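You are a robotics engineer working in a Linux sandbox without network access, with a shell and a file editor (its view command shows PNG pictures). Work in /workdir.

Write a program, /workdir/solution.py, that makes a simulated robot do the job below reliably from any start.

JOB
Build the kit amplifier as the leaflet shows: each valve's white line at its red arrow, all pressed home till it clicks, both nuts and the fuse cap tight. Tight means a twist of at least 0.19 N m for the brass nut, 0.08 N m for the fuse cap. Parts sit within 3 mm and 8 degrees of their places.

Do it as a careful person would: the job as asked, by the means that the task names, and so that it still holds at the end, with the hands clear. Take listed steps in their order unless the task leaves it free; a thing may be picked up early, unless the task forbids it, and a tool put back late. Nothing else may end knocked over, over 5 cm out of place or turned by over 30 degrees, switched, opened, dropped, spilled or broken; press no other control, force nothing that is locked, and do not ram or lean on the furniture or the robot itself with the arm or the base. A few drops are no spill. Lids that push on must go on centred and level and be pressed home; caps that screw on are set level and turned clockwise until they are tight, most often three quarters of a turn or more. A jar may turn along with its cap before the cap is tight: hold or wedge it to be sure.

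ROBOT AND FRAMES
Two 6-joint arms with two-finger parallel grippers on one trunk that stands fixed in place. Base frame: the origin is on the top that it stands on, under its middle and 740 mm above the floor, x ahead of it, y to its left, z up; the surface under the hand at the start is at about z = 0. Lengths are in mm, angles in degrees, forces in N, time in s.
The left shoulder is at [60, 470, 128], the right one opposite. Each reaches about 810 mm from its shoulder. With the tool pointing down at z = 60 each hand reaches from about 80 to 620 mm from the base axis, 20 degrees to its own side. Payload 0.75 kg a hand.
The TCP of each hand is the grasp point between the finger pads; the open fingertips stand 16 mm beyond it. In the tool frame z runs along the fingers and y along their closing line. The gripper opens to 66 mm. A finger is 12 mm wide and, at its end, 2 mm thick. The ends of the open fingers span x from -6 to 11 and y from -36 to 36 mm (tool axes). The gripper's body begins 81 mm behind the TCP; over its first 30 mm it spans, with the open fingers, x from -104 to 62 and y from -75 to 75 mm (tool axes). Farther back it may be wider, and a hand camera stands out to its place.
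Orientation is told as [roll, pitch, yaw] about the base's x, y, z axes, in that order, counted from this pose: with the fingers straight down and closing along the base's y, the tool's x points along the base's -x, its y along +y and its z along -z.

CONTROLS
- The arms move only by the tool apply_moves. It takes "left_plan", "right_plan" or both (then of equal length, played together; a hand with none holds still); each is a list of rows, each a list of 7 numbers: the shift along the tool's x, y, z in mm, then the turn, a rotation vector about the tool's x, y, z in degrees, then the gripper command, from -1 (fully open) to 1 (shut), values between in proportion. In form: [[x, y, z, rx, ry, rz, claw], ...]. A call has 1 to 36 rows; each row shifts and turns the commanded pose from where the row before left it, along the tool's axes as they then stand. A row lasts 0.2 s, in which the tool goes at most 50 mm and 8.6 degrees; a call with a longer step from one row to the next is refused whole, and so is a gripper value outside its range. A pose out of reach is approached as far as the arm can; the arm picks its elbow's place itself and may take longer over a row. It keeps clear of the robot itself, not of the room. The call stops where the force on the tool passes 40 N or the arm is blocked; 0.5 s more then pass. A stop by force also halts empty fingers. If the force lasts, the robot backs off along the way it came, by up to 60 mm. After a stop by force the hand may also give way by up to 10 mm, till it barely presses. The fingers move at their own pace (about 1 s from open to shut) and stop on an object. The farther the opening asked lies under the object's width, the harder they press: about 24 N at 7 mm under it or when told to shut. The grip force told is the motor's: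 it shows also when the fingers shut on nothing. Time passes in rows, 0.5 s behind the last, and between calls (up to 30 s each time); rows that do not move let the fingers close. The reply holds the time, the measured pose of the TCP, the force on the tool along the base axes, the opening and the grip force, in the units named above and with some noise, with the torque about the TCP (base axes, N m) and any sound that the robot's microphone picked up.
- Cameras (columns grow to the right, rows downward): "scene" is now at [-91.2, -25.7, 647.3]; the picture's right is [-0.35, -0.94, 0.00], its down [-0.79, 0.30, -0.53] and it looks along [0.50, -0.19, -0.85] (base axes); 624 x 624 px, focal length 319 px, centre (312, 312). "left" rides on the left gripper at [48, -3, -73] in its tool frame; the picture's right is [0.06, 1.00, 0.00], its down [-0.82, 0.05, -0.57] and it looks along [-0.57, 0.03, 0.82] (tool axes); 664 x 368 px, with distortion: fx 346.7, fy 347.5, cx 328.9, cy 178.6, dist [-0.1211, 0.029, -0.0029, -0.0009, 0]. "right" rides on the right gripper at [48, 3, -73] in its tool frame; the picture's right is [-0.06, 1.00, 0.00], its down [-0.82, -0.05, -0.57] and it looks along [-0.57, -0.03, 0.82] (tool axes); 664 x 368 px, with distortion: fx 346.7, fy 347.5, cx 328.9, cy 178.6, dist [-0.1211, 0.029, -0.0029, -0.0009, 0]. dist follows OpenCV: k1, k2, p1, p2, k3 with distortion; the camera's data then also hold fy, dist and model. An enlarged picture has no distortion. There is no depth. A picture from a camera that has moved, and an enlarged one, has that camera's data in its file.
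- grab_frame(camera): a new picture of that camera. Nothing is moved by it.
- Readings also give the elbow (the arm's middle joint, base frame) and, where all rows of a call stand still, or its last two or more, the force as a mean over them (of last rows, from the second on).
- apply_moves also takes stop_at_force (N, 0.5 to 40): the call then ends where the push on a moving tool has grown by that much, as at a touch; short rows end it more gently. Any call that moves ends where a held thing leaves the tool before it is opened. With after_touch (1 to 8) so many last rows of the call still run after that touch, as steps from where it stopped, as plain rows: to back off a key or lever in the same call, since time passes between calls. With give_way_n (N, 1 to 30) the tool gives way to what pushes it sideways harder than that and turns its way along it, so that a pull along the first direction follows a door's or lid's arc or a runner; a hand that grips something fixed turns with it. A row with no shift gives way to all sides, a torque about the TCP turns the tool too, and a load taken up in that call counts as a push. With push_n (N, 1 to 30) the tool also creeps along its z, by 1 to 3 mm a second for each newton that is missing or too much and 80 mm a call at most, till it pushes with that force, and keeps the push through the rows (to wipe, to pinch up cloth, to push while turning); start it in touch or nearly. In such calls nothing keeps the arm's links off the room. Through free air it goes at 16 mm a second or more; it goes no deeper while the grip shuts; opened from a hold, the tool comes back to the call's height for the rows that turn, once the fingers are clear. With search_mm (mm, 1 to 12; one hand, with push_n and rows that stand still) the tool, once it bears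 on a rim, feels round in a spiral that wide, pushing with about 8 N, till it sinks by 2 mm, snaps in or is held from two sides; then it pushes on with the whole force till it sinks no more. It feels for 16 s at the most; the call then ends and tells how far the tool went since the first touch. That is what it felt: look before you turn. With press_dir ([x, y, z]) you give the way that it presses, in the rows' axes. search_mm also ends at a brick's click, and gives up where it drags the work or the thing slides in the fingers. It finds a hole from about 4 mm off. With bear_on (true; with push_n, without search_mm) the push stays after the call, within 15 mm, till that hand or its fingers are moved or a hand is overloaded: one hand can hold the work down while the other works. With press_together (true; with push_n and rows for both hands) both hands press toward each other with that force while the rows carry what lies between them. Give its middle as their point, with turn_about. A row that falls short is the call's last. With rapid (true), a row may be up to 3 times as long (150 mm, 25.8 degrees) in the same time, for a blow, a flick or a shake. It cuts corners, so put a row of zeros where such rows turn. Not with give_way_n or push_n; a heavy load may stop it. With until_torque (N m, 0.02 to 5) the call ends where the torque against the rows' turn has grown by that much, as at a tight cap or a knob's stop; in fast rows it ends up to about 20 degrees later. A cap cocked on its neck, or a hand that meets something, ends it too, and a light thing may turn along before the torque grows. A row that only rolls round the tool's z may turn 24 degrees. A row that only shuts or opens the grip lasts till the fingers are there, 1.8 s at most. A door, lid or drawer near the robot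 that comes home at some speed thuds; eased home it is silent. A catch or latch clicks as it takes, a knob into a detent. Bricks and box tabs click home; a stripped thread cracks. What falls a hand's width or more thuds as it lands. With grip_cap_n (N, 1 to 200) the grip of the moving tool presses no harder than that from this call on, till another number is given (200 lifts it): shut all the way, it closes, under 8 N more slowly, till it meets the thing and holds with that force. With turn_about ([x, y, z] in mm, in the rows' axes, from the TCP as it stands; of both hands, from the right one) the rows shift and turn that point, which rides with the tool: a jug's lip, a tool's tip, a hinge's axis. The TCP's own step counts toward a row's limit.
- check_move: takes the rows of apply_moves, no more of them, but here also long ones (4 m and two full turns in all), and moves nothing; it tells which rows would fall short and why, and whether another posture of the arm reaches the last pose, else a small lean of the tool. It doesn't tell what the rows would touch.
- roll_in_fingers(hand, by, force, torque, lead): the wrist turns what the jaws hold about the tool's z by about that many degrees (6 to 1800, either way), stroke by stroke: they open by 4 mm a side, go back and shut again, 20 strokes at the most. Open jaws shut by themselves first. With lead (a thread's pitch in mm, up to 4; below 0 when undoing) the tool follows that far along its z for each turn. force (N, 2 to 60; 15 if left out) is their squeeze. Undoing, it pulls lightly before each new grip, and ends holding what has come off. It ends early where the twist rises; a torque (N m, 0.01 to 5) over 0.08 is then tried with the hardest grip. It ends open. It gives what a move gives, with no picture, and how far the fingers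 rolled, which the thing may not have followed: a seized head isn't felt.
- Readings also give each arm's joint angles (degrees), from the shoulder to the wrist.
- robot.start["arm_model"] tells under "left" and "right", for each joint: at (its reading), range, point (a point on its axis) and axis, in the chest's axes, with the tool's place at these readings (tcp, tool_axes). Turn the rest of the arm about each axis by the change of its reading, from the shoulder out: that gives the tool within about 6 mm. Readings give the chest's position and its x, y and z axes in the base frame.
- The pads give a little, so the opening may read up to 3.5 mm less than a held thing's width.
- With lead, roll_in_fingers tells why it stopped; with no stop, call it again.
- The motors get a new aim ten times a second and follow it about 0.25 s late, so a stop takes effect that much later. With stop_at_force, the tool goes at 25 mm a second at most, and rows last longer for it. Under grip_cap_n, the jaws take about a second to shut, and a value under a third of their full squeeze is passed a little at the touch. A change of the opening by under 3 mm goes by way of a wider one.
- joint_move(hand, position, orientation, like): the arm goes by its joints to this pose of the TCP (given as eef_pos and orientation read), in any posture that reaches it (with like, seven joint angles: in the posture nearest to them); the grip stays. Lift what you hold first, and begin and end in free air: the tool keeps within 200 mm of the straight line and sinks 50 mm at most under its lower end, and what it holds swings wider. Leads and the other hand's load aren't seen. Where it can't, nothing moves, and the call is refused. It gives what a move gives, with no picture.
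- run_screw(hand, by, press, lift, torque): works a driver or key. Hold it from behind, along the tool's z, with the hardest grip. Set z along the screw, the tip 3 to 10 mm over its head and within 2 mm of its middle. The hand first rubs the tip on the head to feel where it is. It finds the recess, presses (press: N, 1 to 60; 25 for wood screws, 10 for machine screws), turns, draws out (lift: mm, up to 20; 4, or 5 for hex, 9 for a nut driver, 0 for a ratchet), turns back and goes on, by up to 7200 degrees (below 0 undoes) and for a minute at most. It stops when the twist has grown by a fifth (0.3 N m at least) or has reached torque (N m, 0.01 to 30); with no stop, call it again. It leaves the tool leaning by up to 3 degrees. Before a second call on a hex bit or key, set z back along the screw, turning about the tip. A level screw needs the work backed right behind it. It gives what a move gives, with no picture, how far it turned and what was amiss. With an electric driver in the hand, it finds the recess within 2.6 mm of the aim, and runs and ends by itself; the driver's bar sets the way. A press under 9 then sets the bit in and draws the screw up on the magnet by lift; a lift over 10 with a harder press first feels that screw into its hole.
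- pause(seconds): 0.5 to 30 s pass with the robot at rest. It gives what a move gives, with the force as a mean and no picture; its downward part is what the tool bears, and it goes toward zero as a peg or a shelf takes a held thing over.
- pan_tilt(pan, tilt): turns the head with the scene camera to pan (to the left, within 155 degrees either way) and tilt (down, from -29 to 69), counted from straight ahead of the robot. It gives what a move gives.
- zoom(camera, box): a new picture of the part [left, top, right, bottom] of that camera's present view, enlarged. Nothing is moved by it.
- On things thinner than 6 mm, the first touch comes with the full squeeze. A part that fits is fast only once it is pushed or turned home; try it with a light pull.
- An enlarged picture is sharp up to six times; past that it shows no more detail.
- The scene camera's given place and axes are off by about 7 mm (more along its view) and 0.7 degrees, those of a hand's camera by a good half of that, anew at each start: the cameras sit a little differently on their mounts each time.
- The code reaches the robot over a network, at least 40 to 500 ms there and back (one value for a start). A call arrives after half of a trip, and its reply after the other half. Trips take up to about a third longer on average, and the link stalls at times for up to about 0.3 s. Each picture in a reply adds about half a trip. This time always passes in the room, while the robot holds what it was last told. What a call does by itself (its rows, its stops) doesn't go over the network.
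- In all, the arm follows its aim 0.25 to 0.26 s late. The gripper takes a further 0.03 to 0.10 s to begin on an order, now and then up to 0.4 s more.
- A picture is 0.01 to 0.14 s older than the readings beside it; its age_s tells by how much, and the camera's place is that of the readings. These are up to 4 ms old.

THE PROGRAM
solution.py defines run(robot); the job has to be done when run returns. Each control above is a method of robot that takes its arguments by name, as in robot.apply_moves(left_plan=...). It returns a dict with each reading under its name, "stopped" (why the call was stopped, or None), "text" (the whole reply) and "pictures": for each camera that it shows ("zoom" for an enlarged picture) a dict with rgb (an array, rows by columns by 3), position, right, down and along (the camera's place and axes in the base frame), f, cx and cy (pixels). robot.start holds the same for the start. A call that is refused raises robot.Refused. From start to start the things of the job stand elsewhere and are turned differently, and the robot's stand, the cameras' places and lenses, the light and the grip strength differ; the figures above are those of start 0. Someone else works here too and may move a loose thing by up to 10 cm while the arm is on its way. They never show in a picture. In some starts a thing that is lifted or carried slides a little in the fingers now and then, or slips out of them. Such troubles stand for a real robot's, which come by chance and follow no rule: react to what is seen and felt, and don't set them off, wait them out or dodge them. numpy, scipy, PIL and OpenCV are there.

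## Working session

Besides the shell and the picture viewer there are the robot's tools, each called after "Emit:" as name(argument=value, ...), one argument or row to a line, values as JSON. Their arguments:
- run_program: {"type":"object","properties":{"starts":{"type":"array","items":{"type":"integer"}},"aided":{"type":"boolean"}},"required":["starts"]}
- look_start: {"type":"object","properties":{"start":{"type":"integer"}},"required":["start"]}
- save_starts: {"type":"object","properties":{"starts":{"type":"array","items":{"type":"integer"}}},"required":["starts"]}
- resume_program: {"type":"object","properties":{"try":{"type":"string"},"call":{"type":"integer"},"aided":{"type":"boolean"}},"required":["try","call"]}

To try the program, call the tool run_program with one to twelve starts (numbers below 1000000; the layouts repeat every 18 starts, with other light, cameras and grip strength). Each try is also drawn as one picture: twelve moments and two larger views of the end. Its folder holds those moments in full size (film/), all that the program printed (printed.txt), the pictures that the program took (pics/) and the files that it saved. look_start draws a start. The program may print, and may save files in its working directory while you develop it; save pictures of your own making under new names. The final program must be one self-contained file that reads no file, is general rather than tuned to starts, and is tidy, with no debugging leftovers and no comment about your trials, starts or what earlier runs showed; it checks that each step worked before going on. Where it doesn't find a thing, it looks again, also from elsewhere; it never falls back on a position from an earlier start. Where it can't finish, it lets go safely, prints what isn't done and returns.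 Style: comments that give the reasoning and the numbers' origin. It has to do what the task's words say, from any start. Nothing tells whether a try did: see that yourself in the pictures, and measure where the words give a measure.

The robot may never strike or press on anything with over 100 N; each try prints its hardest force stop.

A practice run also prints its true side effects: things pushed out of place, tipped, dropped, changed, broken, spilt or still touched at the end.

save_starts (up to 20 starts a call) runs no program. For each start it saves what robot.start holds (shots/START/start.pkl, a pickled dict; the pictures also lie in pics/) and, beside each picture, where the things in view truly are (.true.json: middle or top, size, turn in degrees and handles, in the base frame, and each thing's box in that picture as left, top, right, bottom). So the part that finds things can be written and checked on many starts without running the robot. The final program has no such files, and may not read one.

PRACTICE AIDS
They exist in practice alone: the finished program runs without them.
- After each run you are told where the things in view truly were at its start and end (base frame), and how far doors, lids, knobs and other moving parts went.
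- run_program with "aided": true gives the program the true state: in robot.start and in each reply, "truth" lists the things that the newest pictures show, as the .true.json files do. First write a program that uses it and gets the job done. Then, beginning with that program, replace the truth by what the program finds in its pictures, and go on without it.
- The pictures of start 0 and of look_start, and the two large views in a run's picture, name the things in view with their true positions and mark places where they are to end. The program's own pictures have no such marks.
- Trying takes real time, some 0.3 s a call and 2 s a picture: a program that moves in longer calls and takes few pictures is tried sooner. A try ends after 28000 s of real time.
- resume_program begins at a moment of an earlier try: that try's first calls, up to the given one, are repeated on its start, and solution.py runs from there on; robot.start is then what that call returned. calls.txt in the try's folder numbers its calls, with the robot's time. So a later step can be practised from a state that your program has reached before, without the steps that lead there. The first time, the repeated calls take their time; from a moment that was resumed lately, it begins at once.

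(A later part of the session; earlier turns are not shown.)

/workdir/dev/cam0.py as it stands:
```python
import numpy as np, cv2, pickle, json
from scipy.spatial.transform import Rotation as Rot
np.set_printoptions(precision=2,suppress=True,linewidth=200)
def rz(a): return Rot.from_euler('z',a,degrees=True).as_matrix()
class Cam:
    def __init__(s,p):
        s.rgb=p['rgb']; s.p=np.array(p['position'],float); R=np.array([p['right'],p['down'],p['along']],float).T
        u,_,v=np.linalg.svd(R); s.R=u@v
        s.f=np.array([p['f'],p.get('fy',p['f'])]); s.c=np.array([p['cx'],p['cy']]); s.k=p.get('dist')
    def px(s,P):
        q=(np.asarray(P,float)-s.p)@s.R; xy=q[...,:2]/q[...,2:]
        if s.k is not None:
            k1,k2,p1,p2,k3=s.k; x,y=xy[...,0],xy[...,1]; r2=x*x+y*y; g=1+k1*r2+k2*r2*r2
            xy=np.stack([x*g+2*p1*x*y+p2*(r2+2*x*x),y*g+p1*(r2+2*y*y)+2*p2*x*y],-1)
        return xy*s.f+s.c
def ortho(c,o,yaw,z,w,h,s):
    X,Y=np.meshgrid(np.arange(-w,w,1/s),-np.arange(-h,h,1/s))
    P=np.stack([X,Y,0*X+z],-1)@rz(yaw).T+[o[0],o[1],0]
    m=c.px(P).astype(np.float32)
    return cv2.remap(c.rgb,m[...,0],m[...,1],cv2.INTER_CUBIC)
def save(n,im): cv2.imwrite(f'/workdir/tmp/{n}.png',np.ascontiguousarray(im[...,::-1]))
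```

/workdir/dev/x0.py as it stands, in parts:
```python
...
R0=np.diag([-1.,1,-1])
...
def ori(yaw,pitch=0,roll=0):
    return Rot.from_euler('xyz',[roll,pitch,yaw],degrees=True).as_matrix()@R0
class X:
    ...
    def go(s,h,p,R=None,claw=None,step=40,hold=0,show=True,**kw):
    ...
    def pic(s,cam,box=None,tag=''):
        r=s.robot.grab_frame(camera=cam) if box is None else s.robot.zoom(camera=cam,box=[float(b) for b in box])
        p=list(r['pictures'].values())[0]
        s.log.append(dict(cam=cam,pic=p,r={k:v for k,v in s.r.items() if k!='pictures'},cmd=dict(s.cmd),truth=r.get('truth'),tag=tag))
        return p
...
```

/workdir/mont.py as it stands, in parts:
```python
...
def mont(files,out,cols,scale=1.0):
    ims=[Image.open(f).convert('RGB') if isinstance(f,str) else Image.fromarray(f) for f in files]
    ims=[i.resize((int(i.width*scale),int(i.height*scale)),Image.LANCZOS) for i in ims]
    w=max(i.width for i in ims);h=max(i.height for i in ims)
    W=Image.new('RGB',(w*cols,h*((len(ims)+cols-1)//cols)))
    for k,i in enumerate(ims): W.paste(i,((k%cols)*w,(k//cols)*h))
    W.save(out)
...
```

View /workdir/tmp/a.png

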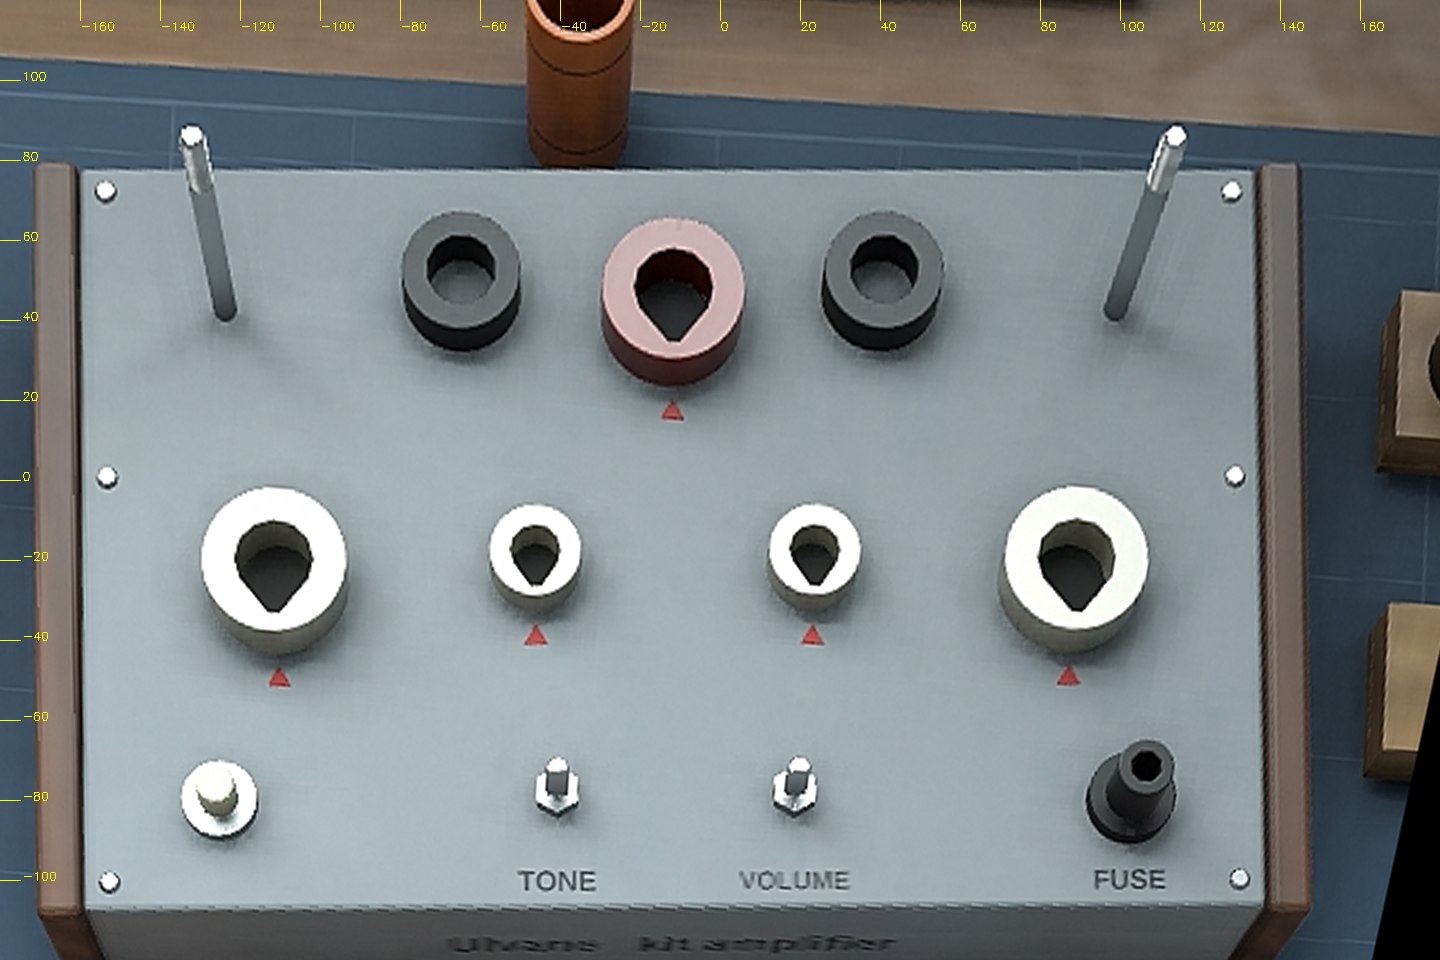

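```bash
cd /workdir/dev; cat > ba0.py <<'EOF'
from cam0 import *
from scipy.optimize import least_squares
import sys
G=dict(zp=50.,cx=54.,cy=62.,cr=15.,ch=10.,ry=58.,px=102.,py=-10.,pr=18.5,ph=11.,sx=36.,sy=-8.,sr=11.7,sh=8.,
 lx=116.,ly=-66.,lr=10.,lh=2.,fx=116.,fy=-66.,fr=11.,fh=4.,ftr=7.,fth=20.,tx=114.,ty=58.,tr=3.,wx=144.,wy=88.,wr=2.5,wh=1.,ci=8.7,pi=10.,si=6.3,ex=150.,ey=95.,
 ar0=21.,ar1=26.,aw=3.,as0=14.5,fi=3.6,kx=30.,ky=-65.,kr=3.,pn=13.,sn=8.6,pw=1.5,sw=1.5)
def circ(x,y,z,r,n,a0=0,a1=360):
    a=np.radians(a0+(np.arange(n)+.5)/n*(a1-a0)); c,s=np.cos(a),np.sin(a)
    return np.stack([x+r*c,y+r*s,z+0*c],1),np.stack([-s,c,0*c],1)
def line(a,b,n):
    a,b=np.array(a,float),np.array(b,float); t=(np.arange(n)+.5)/n
    return a+t[:,None]*(b-a),np.tile((b-a)/np.linalg.norm(b-a),(n,1))
def model(g,eye):
    o=[];z=g['zp']
    def ring(x,y,r,h,n=36):
        o.append(circ(x,y,z+h,r,n)); a=np.degrees(np.arctan2(eye[1]-y,eye[0]-x)); o.append(circ(x,y,z,r,n//4,a-50,a+50))
    def post(x,y,r,z0,z1,n):
        a=np.arctan2(eye[1]-y,eye[0]-x)
        for s in (-1,1):
            u=r*np.array([np.cos(a+s*np.pi/2),np.sin(a+s*np.pi/2)])+[x,y]; o.append(line([*u,z0],[*u,z1],n))
    def arrow(x,y,r0):
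        r1=r0+g['ar1']-g['ar0']; w=g['aw']
        o.extend([line([x,y-r0,z],[x+w,y-r1,z],3),line([x,y-r0,z],[x-w,y-r1,z],3),line([x-w,y-r1,z],[x+w,y-r1,z],3)])
    for s in (-1,1):
        ring(s*g['cx'],g['cy'],g['cr'],g['ch']); o.append(circ(s*g['cx'],g['cy'],z+g['ch'],g['ci'],16))
        ring(s*g['px'],g['py'],g['pr'],g['ph']); o.append(circ(s*g['px'],g['py'],z+g['ph'],g['pi'],16,-30,210)); arrow(s*g['px'],g['py'],g['ar0'])
        ring(s*g['sx'],g['sy'],g['sr'],g['sh']); o.append(circ(s*g['sx'],g['sy'],z+g['sh'],g['si'],16,-30,210)); arrow(s*g['sx'],g['sy'],g['as0'])
        post(s*g['tx'],g['ty'],g['tr'],z+5,90,10)
        post(s*g['kx'],g['ky'],g['kr'],z+6,z+11,2)
        for y in (-1,0,1): o.append(circ(s*g['wx'],y*g['wy'],z+g['wh'],g['wr'],8))
        o.append(line([s*g['ex'],-90,z],[s*g['ex'],90,z],20)); o.append(line([-145,s*g['ey'],z],[145,s*g['ey'],z],20))
    ring(0,g['ry'],g['pr'],g['ph']); o.append(circ(0,g['ry'],z+g['ph'],g['pi'],16,-30,210)); arrow(0,g['ry'],g['ar0'])
    o.append(circ(-g['lx'],g['ly'],z+g['lh'],g['lr'],20))
    a=np.degrees(np.arctan2(eye[1]-g['fy'],eye[0]-g['fx']))
    o.append(circ(g['fx'],g['fy'],z+g['fh'],g['fr'],16,a-130,a+130)); o.append(circ(g['fx'],g['fy'],z,g['fr'],6,a-50,a+50))
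    o.append(circ(g['fx'],g['fy'],z+g['fth'],g['ftr'],16)); o.append(circ(g['fx'],g['fy'],z+g['fth'],g['fi'],8))
    return np.vstack([a for a,b in o]),np.vstack([b for a,b in o])
def normals(c,P,T):
    u=c.px(P); t=c.px(P+.1*T)-u; t/=np.linalg.norm(t,axis=1)[:,None]+1e-9
    return u,np.stack([-t[:,1],t[:,0]],1)
def search(c,u,n,w,sig):
    k=np.arange(-w-1,w+1.01,.5); m=(u[:,None]+k[None,:,None]*n[:,None]).astype(np.float32)
    pr=cv2.remap(c.im,m[...,0],m[...,1],cv2.INTER_LINEAR)
    g=np.linalg.norm(pr[:,2:]-pr[:,:-2],axis=2); k=k[1:-1]
    pk=(g[:,1:-1]>=g[:,2:])&(g[:,1:-1]>g[:,:-2])
    sc=pk*np.minimum(g[:,1:-1],25)*np.exp(-.5*(k[1:-1]/sig)**2); j=sc.argmax(1)+1; i=np.arange(len(u))
    a,b,d=g[i,j-1],g[i,j],g[i,j+1]; off=k[j]+.25*(a-d)/np.minimum(a-2*b+d,-1e-6)
    H,W=c.im.shape[:2]; ok=(u[:,0]>3)&(u[:,0]<W-4)&(u[:,1]>3)&(u[:,1]<H-4)&(sc.max(1)>0)&(b>4)
    if c.mask is not None: ok&=c.mask[np.clip(u[:,1].astype(int),0,H-1),np.clip(u[:,0].astype(int),0,W-1)]
    return u+np.clip(off,-w,w)[:,None]*n,ok*np.minimum(b/20,1)
def moved(c,p,R,x):
    c.R=Rot.from_rotvec(x[3:6],degrees=True).as_matrix()@R; c.p=p+x[:3]
def fit(c,g,sched):
    for w in sched:
        P,T=model(g,c.p); u,n=normals(c,P,T); e,wt=search(c,u,n,w,w*.6); wt=wt*((P-c.p)@c.R[:,2]>.5*np.linalg.norm(P-c.p,axis=1))
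        p,R=c.p,c.R
        def res(x): moved(c,p,R,x); return np.r_[wt*((c.px(P)-e)*n).sum(1),x[:3]/10,x[3:]/3]
        s=least_squares(res,np.zeros(6),loss='cauchy',f_scale=w/4); r=res(s.x)[:-6]
    return (abs(r)<.6)[wt>0].mean(),(wt>0).sum()
def coarse(c,g,W):
    gx,gy=cv2.Sobel(c.im,-1,1,0)/8,cv2.Sobel(c.im,-1,0,1)/8; H,Wd=gx.shape[:2]
    D=[cv2.GaussianBlur(np.minimum(np.linalg.norm(gx*np.cos(a)+gy*np.sin(a),axis=2),12).astype(np.float32),(0,0),1.5) for a in np.arange(8)*np.pi/8]
    D=np.array(D); D-=D.mean(0)
    if c.mask is not None: D*=c.mask
    D=np.pad(D,((0,0),(2*W,2*W),(2*W,2*W))); p,R=c.p,c.R; best=(-1,)
    for roll in (-4,-2,0,2,4):
      for dz in (-12,0,12):
        c.R=R@rz(roll); c.p=p+dz*R[:,2]; P,T=model(g,c.p); u,n=normals(c,P,T); b=np.round(np.arctan2(n[:,1],n[:,0])/np.pi*8).astype(int)%8
        S=np.zeros((2*W,2*W))
        for (x,y),k in zip(np.round(u).astype(int)+W,b):
            if 0<=x<Wd+2*W and 0<=y<H+2*W: S+=D[k,y:y+2*W,x:x+2*W]
        y,x=np.unravel_index(S.argmax(),S.shape)
        if S.max()>best[0]: best=(S.max(),c.p,c.R@Rot.from_rotvec([(y-W)/c.f[0],-(x-W)/c.f[0],0]).as_matrix())
    c.p,c.R=best[1:]
def prep(l,o,yaw):
    c=Cam(l['pic']); c.im=cv2.GaussianBlur(c.rgb.astype(np.float32),(0,0),.7); c.mask=None
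    if l['cam']!='scene':
        dark=(cv2.GaussianBlur(c.im.max(2),(0,0),1)<62).astype(np.uint8); dark[:100]=0; n,lab=cv2.connectedComponents(cv2.erode(dark,np.ones((5,5))))
        m=np.isin(lab,[k for k in set(lab[-1])|set(lab[:,0])|set(lab[:,-1]) if k]); c.mask=cv2.dilate(m.astype(np.uint8),np.ones((13,13)))==0
    c.p=rz(-yaw)@(c.p-[o[0],o[1],0]); c.R=rz(-yaw)@c.R; c.p0,c.R0=c.p,c.R
    return c
def draw(c,g,s=2):
    im=cv2.resize(c.rgb,None,fx=s,fy=s,interpolation=cv2.INTER_CUBIC)
    for x,y in c.px(model(g,c.p)[0]):
        if abs(x)+abs(y)<1e4: cv2.circle(im,(int((x+.5)*s*8-4),int((y+.5)*s*8-4)),8,(0,255,0),-1,cv2.LINE_AA,3)
    return im
if __name__=='__main__':
    L=pickle.load(open('../runs/004_start4/log.pkl','rb'))[1:]
    C=[]
    for l in L:
        c=prep(l,[267,-21],-87); coarse(c,G,50); q=fit(c,G,(6,5,4,3,3,2,2)); print(l['cam'],q,c.p-c.p0,Rot.from_matrix(c.R@c.R0.T).as_rotvec(degrees=True))
        if q[0]>.5: C.append(c)
    pickle.dump(C,open('../tmp/C.pkl','wb'))
    save('a',draw(C[2],G))
EOF
time python3 ba0.py
```

```text
scene (np.float64(0.5294117647058824), np.int64(646)) [ 1.36  2.1  13.05] [ 0.35 -0.64 -0.5 ]
right (np.float64(0.5637065637065637), np.int64(518)) [ 6.76 -2.02  2.77] [-1.39  3.59 -0.96]
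right (np.float64(0.5512295081967213), np.int64(488)) [ 3.87 -3.25  3.68] [-1.22  3.18 -1.03]
right (np.float64(0.5974025974025974), np.int64(462)) [ 5.56 -4.29  0.74] [-0.17  3.42 -1.62]
right (np.float64(0.6766595289079229), np.int64(467)) [-0.64 -6.48  8.9 ] [-1.43  2.84 -1.5 ]
right (np.float64(0.6862348178137652), np.int64(494)) [ 1.99 -6.42 -0.07] [-0.61  3.55 -1.41]
right (np.float64(0.6410788381742739), np.int64(482)) [ 7.18 -0.22  5.74] [-1.56  3.39 -0.95]
right (np.float64(0.6262626262626263), np.int64(396)) [2.26 1.61 7.51] [-0.15  2.02 -1.71]
right (np.float64(0.5990783410138248), np.int64(434)) [-8.22 -3.69  9.92] [-1.36  2.14 -1.91]
right (np.float64(0.5675675675675675), np.int64(481)) [ 4.21 -3.62  3.26] [-1.15  3.31 -1.16]
right (np.float64(0.5092402464065708), np.int64(487)) [ 2.98 -3.18  4.43] [-1.09  2.81 -1.03]
right (np.float64(0.5835010060362174), np.int64(497)) [ 4.04 -3.63  2.94] [-1.12  3.32 -1.12]
right (np.float64(0.5490605427974948), np.int64(479)) [ 3.76 -3.11  3.71] [-1.26  3.19 -1.05]
right (np.float64(0.59026369168357), np.int64(493)) [ 4.17 -4.    2.66] [-1.05  3.29 -1.17]
right (np.float64(0.5926680244399185), np.int64(491)) [ 4.13 -3.66  2.84] [-1.1   3.28 -1.15]
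right (np.float64(0.5560081466395111), np.int64(491)) [ 4.5  -3.21  3.  ] [-1.25  3.34 -1.06]
right (np.float64(0.651595744680851), np.int64(376)) [ 4.51 -4.04  2.8 ] [-1.05  3.41 -1.09]
right (np.float64(0.5755102040816327), np.int64(245)) [ 4.59 -2.63  3.22] [-1.39  3.39 -1.02]
right (np.float64(0.568075117370892), np.int64(213)) [ 0.6  -0.04  5.01] [-2.14  2.15 -1.1 ]
right (np.float64(0.5871369294605809), np.int64(482)) [ 4.5  -3.65  2.81] [-1.15  3.38 -1.09]
left (np.float64(0.6247619047619047), np.int64(525)) [-0.68 -1.91 -0.28] [ 4.28 -1.09 -1.96]
left (np.float64(0.6107660455486542), np.int64(483)) [-0.37 -1.51 -0.27] [ 4.36 -1.05 -2.5 ]
left (np.float64(0.5508849557522124), np.int64(452)) [-0.68 -4.2   1.41] [ 3.8  -0.61 -2.31]
left (np.float64(0.4660633484162896), np.int64(442)) [ 4.22 -1.92  3.81] [ 4.01 -0.38 -1.62]
left (np.float64(0.6107660455486542), np.int64(483)) [-0.63 -2.34 -0.47] [ 4.85 -0.75 -2.81]
left (np.float64(0.5198487712665406), np.int64(529)) [ 9.24 -4.32  5.53] [ 3.59  0.85 -1.43]
left (np.float64(0.5870646766169154), np.int64(402)) [  0.72 -10.13  -0.39] [ 4.28 -0.55 -1.81]
left (np.float64(0.5965417867435159), np.int64(347)) [5.34 3.19 3.67] [ 2.11 -1.22 -2.56]
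left (np.float64(0.5705263157894737), np.int64(475)) [ 0.23 -0.95 -0.17] [ 4.22 -0.84 -2.64]
left (np.float64(0.6537467700258398), np.int64(387)) [ 0.4  -1.76 -0.31] [ 4.39 -0.82 -2.54]
left (np.float64(0.6984732824427481), np.int64(262)) [-0.34 -1.65 -0.58] [ 4.36 -1.04 -2.59]
left (np.float64(0.5816993464052288), np.int64(153)) [1.68 4.71 2.65] [ 2.84 -0.26 -3.11]
left (np.float64(0.5691056910569106), np.int64(492)) [ 0.24 -1.97 -0.57] [ 4.48 -0.91 -2.55]
real	0m24.746s
user	0m23.674s
sys	0m0.993s
```

```bash
cd /workdir/dev; cat > ba1.py <<'EOF'
from ba0 import *
import scipy.sparse as sp
C=pickle.load(open('../tmp/C.pkl','rb'))
C=[C[i] for i in (0,1,2,3,4,5,6,7,8,20,21,22,23,24,25,26)]
K=[k for k in G if k not in('zp','ex','pn','sn','pw','sw')]
g=dict(G)
for w in (4,3,3,2,2,1.5):
    D=[]
    for c in C:
        P,T=model(g,c.p); u,n=normals(c,P,T); e,wt=search(c,u,n,w,w*.6); wt=wt*((P-c.p)@c.R[:,2]>.5*np.linalg.norm(P-c.p,axis=1)); D.append((e,n,wt))
    for it in range(2):
        def r1(c,d,gg): return d[2]*((c.px(model(gg,c.p)[0])-d[0])*d[1]).sum(1)
        H=np.zeros((len(K)+6*len(C),)*2); b=np.zeros(len(H))
        for i,(c,d) in enumerate(zip(C,D)):
            r=r1(c,d,g); J=[(r1(c,d,{**g,k:g[k]+.01})-r)/.01 for k in K]; p,R=c.p,c.R
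            for j in range(6): moved(c,p,R,np.eye(6)[j]*.01); J.append((r1(c,d,g)-r)/.01)
            c.p,c.R=p,R; J=np.array(J).T; W=1/(1+(r/(w/4))**2); ix=np.r_[:len(K),len(K)+6*i:len(K)+6*i+6]
            H[np.ix_(ix,ix)]+=J.T@(W[:,None]*J); b[ix]+=J.T@(W*r)
        x=-np.linalg.solve(H+.1*np.eye(len(H)),b)
        for k,v in zip(K,x): g[k]+=v
        for i,c in enumerate(C): moved(c,c.p,c.R,x[len(K)+6*i:][:6])
print({k:round(float(v),2) for k,v in g.items()})
for c in C: print(fit(c,g,(2,)),c.p-c.p0,Rot.from_matrix(c.R@c.R0.T).as_rotvec(degrees=True))
save('a',draw(C[4],g)); pickle.dump((g,C),open('../tmp/g.pkl','wb'))
EOF
time python3 ba1.py
```

```text
{'zp': 50.0, 'cx': 53.39, 'cy': 62.63, 'cr': 14.89, 'ch': 8.73, 'ry': 56.63, 'px': 100.73, 'py': -11.98, 'pr': 18.01, 'ph': 10.72, 'sx': 35.27, 'sy': -7.96, 'sr': 11.53, 'sh': 7.68, 'lx': 116.0, 'ly': -67.43, 'lr': 9.48, 'lh': 0.44, 'fx': 115.5, 'fy': -67.77, 'fr': 10.3, 'fh': 0.36, 'ftr': 5.44, 'fth': 19.47, 'tx': 113.85, 'ty': 58.49, 'tr': 2.93, 'wx': 143.75, 'wy': 89.01, 'wr': 2.11, 'wh': 0.5, 'ci': 8.4, 'pi': 9.5, 'si': 6.04, 'ex': 150.0, 'ey': 94.96, 'ar0': 21.13, 'ar1': 26.44, 'aw': 3.26, 'as0': 14.54, 'fi': 5.01, 'kx': 29.08, 'ky': -65.2, 'kr': 2.73, 'pn': 13.0, 'sn': 8.6, 'pw': 1.5, 'sw': 1.5}
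(np.float64(0.8845598845598845), np.int64(693)) [ 0.58 -4.58  4.66] [ 1.13 -0.73 -0.5 ]
(np.float64(0.9664804469273743), np.int64(537)) [ 1.68 -6.2   2.4 ] [-0.7   2.73 -1.56]
(np.float64(0.9526627218934911), np.int64(507)) [ 0.64 -6.53  2.45] [-0.67  2.72 -1.69]
(np.float64(0.9318637274549099), np.int64(499)) [ 2.48 -2.55  2.01] [-0.68  2.57 -1.67]
(np.float64(0.9276190476190476), np.int64(525)) [-2.68 -7.46  4.55] [-0.72  2.6  -1.75]
(np.float64(0.9462151394422311), np.int64(502)) [-0.33 -6.37  1.86] [-0.94  2.92 -1.71]
(np.float64(0.9347014925373134), np.int64(536)) [ 2.41 -5.08  2.94] [-0.42  2.55 -1.43]
(np.float64(0.896551724137931), np.int64(464)) [1.98 1.73 2.  ] [-0.86  2.37 -1.6 ]
(np.float64(0.9690265486725663), np.int64(452)) [-6.37 -5.87  5.78] [-0.54  2.33 -1.57]
(np.float64(0.8984238178633975), np.int64(571)) [ 4.17 -3.44  0.91] [ 4.45 -0.09 -1.62]
(np.float64(0.9010989010989011), np.int64(546)) [ 3.52 -2.58  1.08] [ 4.41 -0.08 -2.14]
(np.float64(0.9446808510638298), np.int64(470)) [ 2.43 -6.19 -1.9 ] [ 4.56 -0.08 -1.99]
(np.float64(0.8923679060665362), np.int64(511)) [ 2.04 -2.38  1.39] [ 4.52 -0.04 -2.52]
(np.float64(0.8894472361809045), np.int64(597)) [ 5.94 -6.62 -0.39] [ 4.08 -0.23 -1.01]
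(np.float64(0.9147982062780269), np.int64(446)) [  3.87 -10.36  -2.39] [ 4.38  0.32 -1.9 ]
(np.float64(0.870026525198939), np.int64(377)) [ 9.87 -1.99  5.  ] [ 3.29  0.22 -1.96]
real	0m41.680s
user	1m1.562s
sys	0m0.399s
```

View /workdir/tmp/a.png

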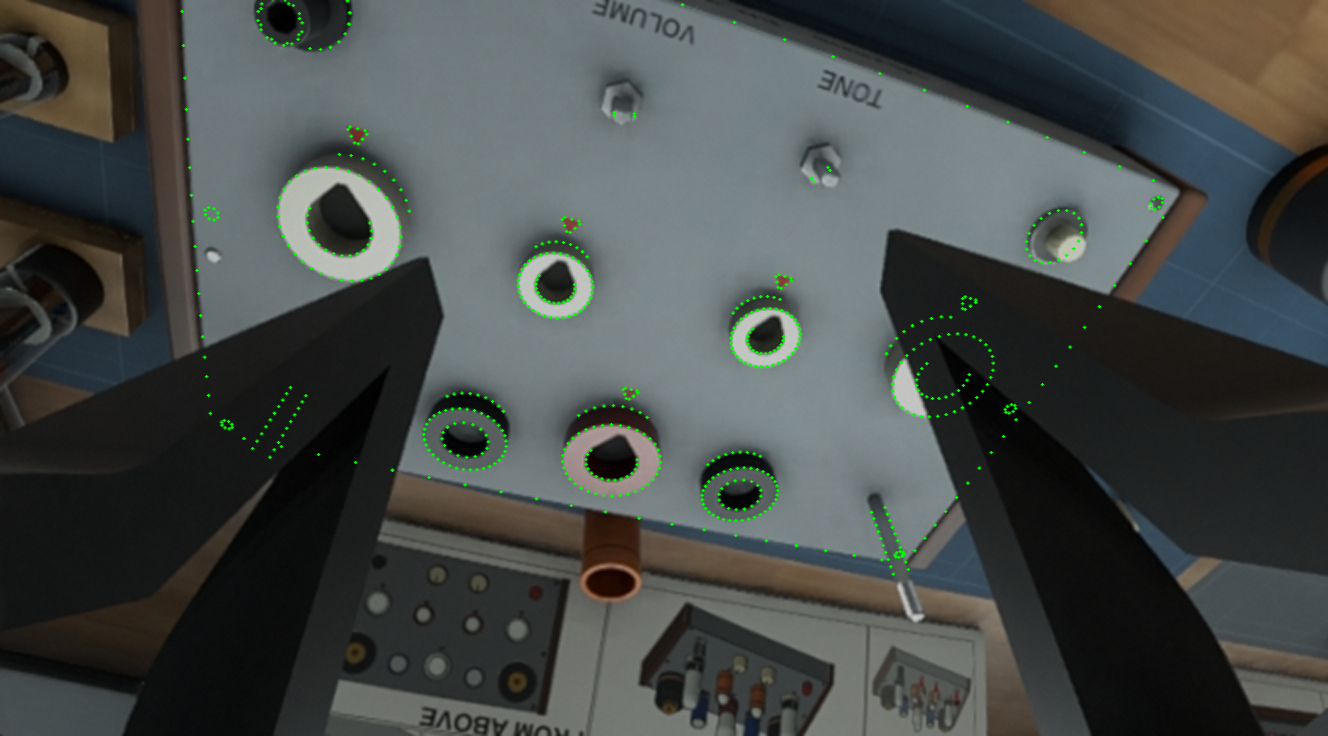

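```bash
cd /workdir; cat dev/x0.py - > solution.py <<'EOF'
def run(robot):
    x=X(robot); T=time.time(); print(time.strftime('%X'))
    for h,y in (('left',470),('right',-470)):
        p=x.cmd[h][0].copy(); p[2]=max(p[2],260)
        x.go(h,p,show=False); x.go(h,[300,y,280],ori(0),show=False)
    robot.pan_tilt(pan=0,tilt=60)
    p=x.pic('scene'); f=p['f']
    w=int(.48*f)
    for j in (-1,0):
        for i in (-2,-1,0,1):
            x.pic('scene',[312+i*w,322+j*w,312+(i+1)*w,322+(j+1)*w],tag='tile')
    def px(P):
        d=np.array(P)-p['position']
        return p['cx']+p['f']*d@p['right']/(d@p['along']), p['cy']+p['f']*d@p['down']/(d@p['along'])
    for t in x.log[0]['truth']:
        if t['name'].endswith('valve'):
            u,v=px(t['centre']); u=min(u,624-45); x.pic('scene',[u-45,v-45,u+45,v+45],tag=t)
    x.save(); print('real',time.time()-T,time.strftime('%X'))
EOF
```

```text
(no output)
```

Emit:
run_program(
  starts=[0,1,2,3,4,5],
  aided=true,
)

```text
start 0: the program ran to its end; ended at 10 s after 19 calls; force stops 0; side effects: none; picture: runs/005_start0/film.png
truly, at the start (base frame, mm): amplifier chassis middle [218.0, -177.0, 54.0], turned 2.0 degrees; output transformer middle [380.0, 12.0, 22.0], turned -87.0 degrees; output transformer middle [463.0, 97.0, 22.0], turned 137.0 degrees; fuse middle [310.0, -571.0, 20.0], turned -90.0 degrees; brass nut middle [249.0, -5.0, 7.0], turned 37.0 degrees; brass nut middle [121.0, 102.0, 7.0], turned 0.0 degrees; plug-in capacitor middle [493.0, 181.0, 29.0], turned -6.0 degrees; plug-in capacitor middle [156.0, -23.0, 29.0], turned -178.0 degrees; rectifier valve middle [435.0, -365.0, 51.0], turned 53.0 degrees; small valve middle [306.0, -335.0, 29.0], turned 123.0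 degrees; small valve middle [358.0, -515.0, 19.0], turned -20.0 degrees; valve shield middle [363.0, -315.0, 24.0], turned 83.0 degrees; valve shield middle [176.0, -310.0, 24.0], turned 86.0 degrees; power valve middle [451.0, -423.0, 48.0], turned 0.0 degrees; power valve middle [517.0, -609.0, 48.0], turned 44.0 degrees; fuse cap middle [207.0, -534.0, 15.0], turned -130.0 degrees
truly, at the end (base frame, mm): amplifier chassis middle [218.0, -177.0, 54.0], turned 2.0 degrees; output transformer middle [380.0, 12.0, 22.0], turned -87.0 degrees; output transformer middle [463.0, 97.0, 22.0], turned 137.0 degrees; fuse middle [310.0, -571.0, 20.0], turned -90.0 degrees; brass nut middle [249.0, -5.0, 7.0], turned 37.0 degrees; brass nut middle [121.0, 102.0, 7.0], turned 0.0 degrees; plug-in capacitor middle [493.0, 181.0, 29.0], turned -6.0 degrees; plug-in capacitor middle [156.0, -23.0, 29.0], turned -178.0 degrees; rectifier valve middle [435.0, -365.0, 51.0], turned 53.0 degrees; small valve middle [306.0, -335.0, 29.0], turned 123.0 degrees; small valve middle [358.0, -515.0, 19.0], turned -20.0 degrees; valve shield middle [363.0, -315.0, 24.0], turned 83.0 degrees; valve shield middle [176.0, -310.0, 24.0], turned 86.0 degrees; power valve middle [451.0, -423.0, 48.0], turned 0.0 degrees; power valve middle [517.0, -609.0, 48.0], turned 44.0 degrees; fuse cap middle [207.0, -534.0, 15.0], turned -130.0 degrees
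18:23:27
real 23.949899911880493 18:23:51

start 1: the program ran to its end; ended at 8 s after 19 calls; force stops 0; side effects: none; picture: runs/005_start1/film.png
truly, at the start (base frame, mm): amplifier chassis middle [215.0, -124.0, 54.0], turned -79.0 degrees; output transformer middle [374.0, 289.0, 22.0], turned 96.0 degrees; output transformer middle [444.0, 17.0, 22.0], turned -101.0 degrees; fuse middle [310.0, -471.0, 20.0], turned -90.0 degrees; brass nut middle [129.0, 82.0, 7.0], turned -86.0 degrees; brass nut middle [140.0, 129.0, 7.0], turned 63.0 degrees; plug-in capacitor middle [448.0, 134.0, 29.0], turned -46.0 degrees; plug-in capacitor middle [518.0, 142.0, 29.0], turned 120.0 degrees; rectifier valve middle [479.0, -404.0, 18.0], turned 107.0 degrees; small valve middle [279.0, -357.0, 29.0], turned -63.0 degrees; small valve middle [310.0, -405.0, 37.0], turned -60.0 degrees; valve shield middle [405.0, -135.0, 24.0], turned -105.0 degrees; valve shield middle [332.0, -569.0, 24.0], turned 45.0 degrees; power valve middle [388.0, -245.0, 48.0], turned -3.0 degrees; power valve middle [395.0, -471.0, 53.0], turned -125.0 degrees; fuse cap middle [200.0, -397.0, 15.0], turned -47.0 degrees
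truly, at the end (base frame, mm): amplifier chassis middle [215.0, -124.0, 54.0], turned -79.0 degrees; output transformer middle [374.0, 289.0, 22.0], turned 96.0 degrees; output transformer middle [444.0, 17.0, 22.0], turned -101.0 degrees; fuse middle [310.0, -471.0, 20.0], turned -90.0 degrees; brass nut middle [129.0, 82.0, 7.0], turned -86.0 degrees; brass nut middle [140.0, 129.0, 7.0], turned 63.0 degrees; plug-in capacitor middle [448.0, 134.0, 29.0], turned -46.0 degrees; plug-in capacitor middle [518.0, 142.0, 29.0], turned 120.0 degrees; rectifier valve middle [479.0, -404.0, 18.0], turned 107.0 degrees; small valve middle [279.0, -357.0, 29.0], turned -63.0 degrees; small valve middle [310.0, -405.0, 37.0], turned -60.0 degrees; valve shield middle [405.0, -135.0, 24.0], turned -105.0 degrees; valve shield middle [332.0, -569.0, 24.0], turned 45.0 degrees; power valve middle [388.0, -245.0, 48.0], turned -3.0 degrees; power valve middle [395.0, -471.0, 53.0], turned -125.0 degrees; fuse cap middle [200.0, -397.0, 15.0], turned -47.0 degrees
18:23:49
real 20.42534852027893 18:24:09

start 2: the program ran to its end; ended at 11 s after 19 calls; force stops 0; side effects: none; picture: runs/005_start2/film.png
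truly, at the start (base frame, mm): amplifier chassis middle [310.0, -20.0, 54.0], turned -90.0 degrees; output transformer middle [376.0, 278.0, 22.0], turned -59.0 degrees; output transformer middle [113.0, 209.0, 22.0], turned 153.0 degrees; fuse middle [310.0, -371.0, 20.0], turned -90.0 degrees; brass nut middle [65.0, 111.0, 7.0], turned 123.0 degrees; brass nut middle [262.0, 213.0, 7.0], turned 99.0 degrees; plug-in capacitor middle [144.0, -84.0, 29.0], turned 170.0 degrees; plug-in capacitor middle [242.0, 329.0, 29.0], turned -170.0 degrees; rectifier valve middle [322.0, -277.0, 33.0], turned 65.0 degrees; small valve middle [310.0, -239.0, 37.0], turned -110.0 degrees; small valve middle [249.0, -389.0, 11.0], turned 71.0 degrees; valve shield middle [128.0, -188.0, 24.0], turned 150.0 degrees; valve shield middle [491.0, -212.0, 24.0], turned 40.0 degrees; power valve middle [517.0, -281.0, 48.0], turned -46.0 degrees; power valve middle [536.0, -388.0, 48.0], turned 64.0 degrees; fuse cap middle [138.0, -238.0, 15.0], turned -160.0 degrees
truly, at the end (base frame, mm): amplifier chassis middle [310.0, -20.0, 54.0], turned -90.0 degrees; output transformer middle [376.0, 278.0, 22.0], turned -59.0 degrees; output transformer middle [113.0, 209.0, 22.0], turned 153.0 degrees; fuse middle [310.0, -371.0, 20.0], turned -90.0 degrees; brass nut middle [65.0, 111.0, 7.0], turned 123.0 degrees; brass nut middle [262.0, 213.0, 7.0], turned 99.0 degrees; plug-in capacitor middle [144.0, -84.0, 29.0], turned 170.0 degrees; plug-in capacitor middle [242.0, 329.0, 29.0], turned -170.0 degrees; rectifier valve middle [322.0, -277.0, 33.0], turned 65.0 degrees; small valve middle [310.0, -239.0, 37.0], turned -110.0 degrees; small valve middle [249.0, -389.0, 11.0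], turned 71.0 degrees; valve shield middle [128.0, -188.0, 24.0], turned 150.0 degrees; valve shield middle [491.0, -212.0, 24.0], turned 40.0 degrees; power valve middle [517.0, -281.0, 48.0], turned -46.0 degrees; power valve middle [536.0, -388.0, 48.0], turned 64.0 degrees; fuse cap middle [138.0, -238.0, 15.0], turned -160.0 degrees
18:23:29
real 24.98866105079651 18:23:54

start 3: the program ran to its end; ended at 12 s after 19 calls; force stops 0; side effects: none; picture: runs/005_start3/film.png
truly, at the start (base frame, mm): amplifier chassis middle [310.0, -20.0, 54.0], turned -90.0 degrees; output transformer middle [509.0, 338.0, 22.0], turned -163.0 degrees; output transformer middle [63.0, 165.0, 22.0], turned -34.0 degrees; brass nut middle [113.0, 34.0, 7.0], turned -71.0 degrees; brass nut middle [173.0, 163.0, 7.0], turned -39.0 degrees; plug-in capacitor middle [159.0, 212.0, 29.0], turned 13.0 degrees; plug-in capacitor middle [102.0, 255.0, 29.0], turned 73.0 degrees; rectifier valve middle [447.0, -355.0, 51.0], turned 40.0 degrees; small valve middle [356.0, -199.0, 10.0], turned 78.0 degrees; small valve middle [310.0, -305.0, 37.0], turned -60.0 degrees; valve shield middle [237.0, -240.0, 24.0], turned -137.0 degrees; valve shield middle [395.0, -465.0, 24.0], turned -176.0 degrees; power valve middle [560.0, -259.0, 48.0], turned -20.0 degrees; power valve middle [476.0, -469.0, 48.0], turned 108.0 degrees; fuse cap middle [151.0, -246.0, 15.0], turned -22.0 degrees; pointer knob middle [385.0, 196.0, 10.0], turned -158.0 degrees
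truly, at the end (base frame, mm): amplifier chassis middle [310.0, -20.0, 54.0], turned -90.0 degrees; output transformer middle [509.0, 338.0, 22.0], turned -163.0 degrees; output transformer middle [63.0, 165.0, 22.0], turned -34.0 degrees; fuse middle [310.0, -371.0, 20.0], turned -90.0 degrees; brass nut middle [113.0, 34.0, 7.0], turned -71.0 degrees; brass nut middle [173.0, 163.0, 7.0], turned -39.0 degrees; plug-in capacitor middle [159.0, 212.0, 29.0], turned 13.0 degrees; plug-in capacitor middle [102.0, 255.0, 29.0], turned 73.0 degrees; rectifier valve middle [447.0, -355.0, 51.0], turned 40.0 degrees; small valve middle [356.0, -199.0, 10.0], turned 78.0 degrees; small valve middle [310.0, -305.0, 37.0], turned -60.0 degrees; valve shield middle [237.0, -240.0, 24.0], turned -137.0 degrees; valve shield middle [395.0, -465.0, 24.0], turned -176.0 degrees; power valve middle [560.0, -259.0, 48.0], turned -20.0 degrees; power valve middle [476.0, -469.0, 48.0], turned 108.0 degrees; fuse cap middle [151.0, -246.0, 15.0], turned -22.0 degrees
18:23:27
real 27.687698364257812 18:23:54

start 4: the program ran to its end; ended at 10 s after 19 calls; force stops 0; side effects: none; picture: runs/005_start4/film.png
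truly, at the start (base frame, mm): amplifier chassis middle [267.0, -21.0, 54.0], turned -87.0 degrees; output transformer middle [150.0, 235.0, 22.0], turned 34.0 degrees; output transformer middle [273.0, 344.0, 22.0], turned -172.0 degrees; brass nut middle [119.0, 55.0, 7.0], turned 57.0 degrees; brass nut middle [182.0, 322.0, 7.0], turned 150.0 degrees; plug-in capacitor middle [93.0, -94.0, 29.0], turned -128.0 degrees; plug-in capacitor middle [321.0, 193.0, 29.0], turned -64.0 degrees; rectifier valve middle [440.0, -292.0, 18.0], turned 91.0 degrees; small valve middle [260.0, -239.0, 37.0], turned -110.0 degrees; small valve middle [260.0, -305.0, 37.0], turned -60.0 degrees; valve shield middle [408.0, 9.0, 24.0], turned 56.0 degrees; valve shield middle [228.0, -448.0, 24.0], turned -38.0 degrees; power valve middle [345.0, -239.0, 53.0], turned -65.0 degrees; power valve middle [185.0, -347.0, 48.0], turned 69.0 degrees; fuse cap middle [-9.0, -243.0, 15.0], turned -33.0 degrees; pointer knob middle [335.0, 277.0, 10.0], turned 149.0 degrees
truly, at the end (base frame, mm): amplifier chassis middle [267.0, -21.0, 54.0], turned -87.0 degrees; output transformer middle [150.0, 235.0, 22.0], turned 34.0 degrees; output transformer middle [273.0, 344.0, 22.0], turned -172.0 degrees; fuse middle [260.0, -371.0, 20.0], turned -90.0 degrees; brass nut middle [119.0, 55.0, 7.0], turned 57.0 degrees; brass nut middle [182.0, 322.0, 7.0], turned 150.0 degrees; plug-in capacitor middle [93.0, -94.0, 29.0], turned -128.0 degrees; plug-in capacitor middle [321.0, 193.0, 29.0], turned -64.0 degrees; rectifier valve middle [440.0, -292.0, 18.0], turned 91.0 degrees; small valve middle [260.0, -239.0, 37.0], turned -110.0 degrees; small valve middle [260.0, -305.0, 37.0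], turned -60.0 degrees; valve shield middle [408.0, 9.0, 24.0], turned 56.0 degrees; valve shield middle [228.0, -448.0, 24.0], turned -38.0 degrees; power valve middle [345.0, -239.0, 53.0], turned -65.0 degrees; power valve middle [185.0, -347.0, 48.0], turned 69.0 degrees; fuse cap middle [-9.0, -243.0, 15.0], turned -33.0 degrees
18:23:31
real 24.518101453781128 18:23:55

start 5: the program ran to its end; ended at 11 s after 19 calls; force stops 0; side effects: none; picture: runs/005_start5/film.png
truly, at the start (base frame, mm): amplifier chassis middle [267.0, -23.0, 54.0], turned -16.0 degrees; output transformer middle [376.0, 413.0, 22.0], turned 87.0 degrees; output transformer middle [498.0, 314.0, 22.0], turned -55.0 degrees; fuse middle [310.0, -371.0, 20.0], turned -90.0 degrees; brass nut middle [105.0, 147.0, 7.0], turned 110.0 degrees; brass nut middle [24.0, 256.0, 7.0], turned -72.0 degrees; plug-in capacitor middle [370.0, 202.0, 29.0], turned 106.0 degrees; plug-in capacitor middle [504.0, 180.0, 29.0], turned 114.0 degrees; rectifier valve middle [434.0, -320.0, 51.0], turned -172.0 degrees; small valve middle [283.0, -183.0, 10.0], turned 99.0 degrees; small valve middle [358.0, -329.0, 19.0], turned 50.0 degrees; valve shield middle [208.0, -496.0, 24.0], turned -101.0 degrees; valve shield middle [48.0, -275.0, 24.0], turned -87.0 degrees; power valve middle [344.0, -177.0, 15.0], turned -121.0 degrees; power valve middle [490.0, -450.0, 48.0], turned -53.0 degrees; fuse cap middle [194.0, -290.0, 15.0], turned -13.0 degrees
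truly, at the end (base frame, mm): amplifier chassis middle [267.0, -23.0, 54.0], turned -16.0 degrees; output transformer middle [376.0, 413.0, 22.0], turned 87.0 degrees; output transformer middle [498.0, 314.0, 22.0], turned -55.0 degrees; fuse middle [310.0, -371.0, 20.0], turned -90.0 degrees; brass nut middle [105.0, 147.0, 7.0], turned 110.0 degrees; brass nut middle [24.0, 256.0, 7.0], turned -72.0 degrees; plug-in capacitor middle [370.0, 202.0, 29.0], turned 106.0 degrees; plug-in capacitor middle [504.0, 180.0, 29.0], turned 114.0 degrees; rectifier valve middle [434.0, -320.0, 51.0], turned -172.0 degrees; small valve middle [283.0, -183.0, 10.0], turned 99.0 degrees; small valve middle [358.0, -329.0, 19.0], turned 50.0 degrees; valve shield middle [208.0, -496.0, 24.0], turned -101.0 degrees; valve shield middle [48.0, -275.0, 24.0], turned -87.0 degrees; power valve middle [344.0, -177.0, 15.0], turned -121.0 degrees; power valve middle [490.0, -450.0, 48.0], turned -53.0 degrees; fuse cap middle [194.0, -290.0, 15.0], turned -13.0 degrees
18:23:49
real 23.085260152816772 18:24:12
```

```bash
cd /workdir; python3 - <<'EOF'
import pickle,mont,cv2,numpy as np
ims=[]
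for s in range(6):
  for l in pickle.load(open(f'runs/005_start{s}/log.pkl','rb')):
    t=l['tag']
    if isinstance(t,dict):
        k=150 if 'small' in t['name'] else 230
        im=cv2.resize(l['pic']['rgb'][312-k:312+k,312-k:312+k],(310,310),interpolation=cv2.INTER_AREA)
        cv2.putText(im,f"{s} {t['name'][:5]} {t['yaw']} {t['tilt']}",(3,15),0,.5,(255,255,0)); ims.append(im)
mont.mont(ims,'tmp/a.png',6,1)
EOF
```

```text
(no output)
```

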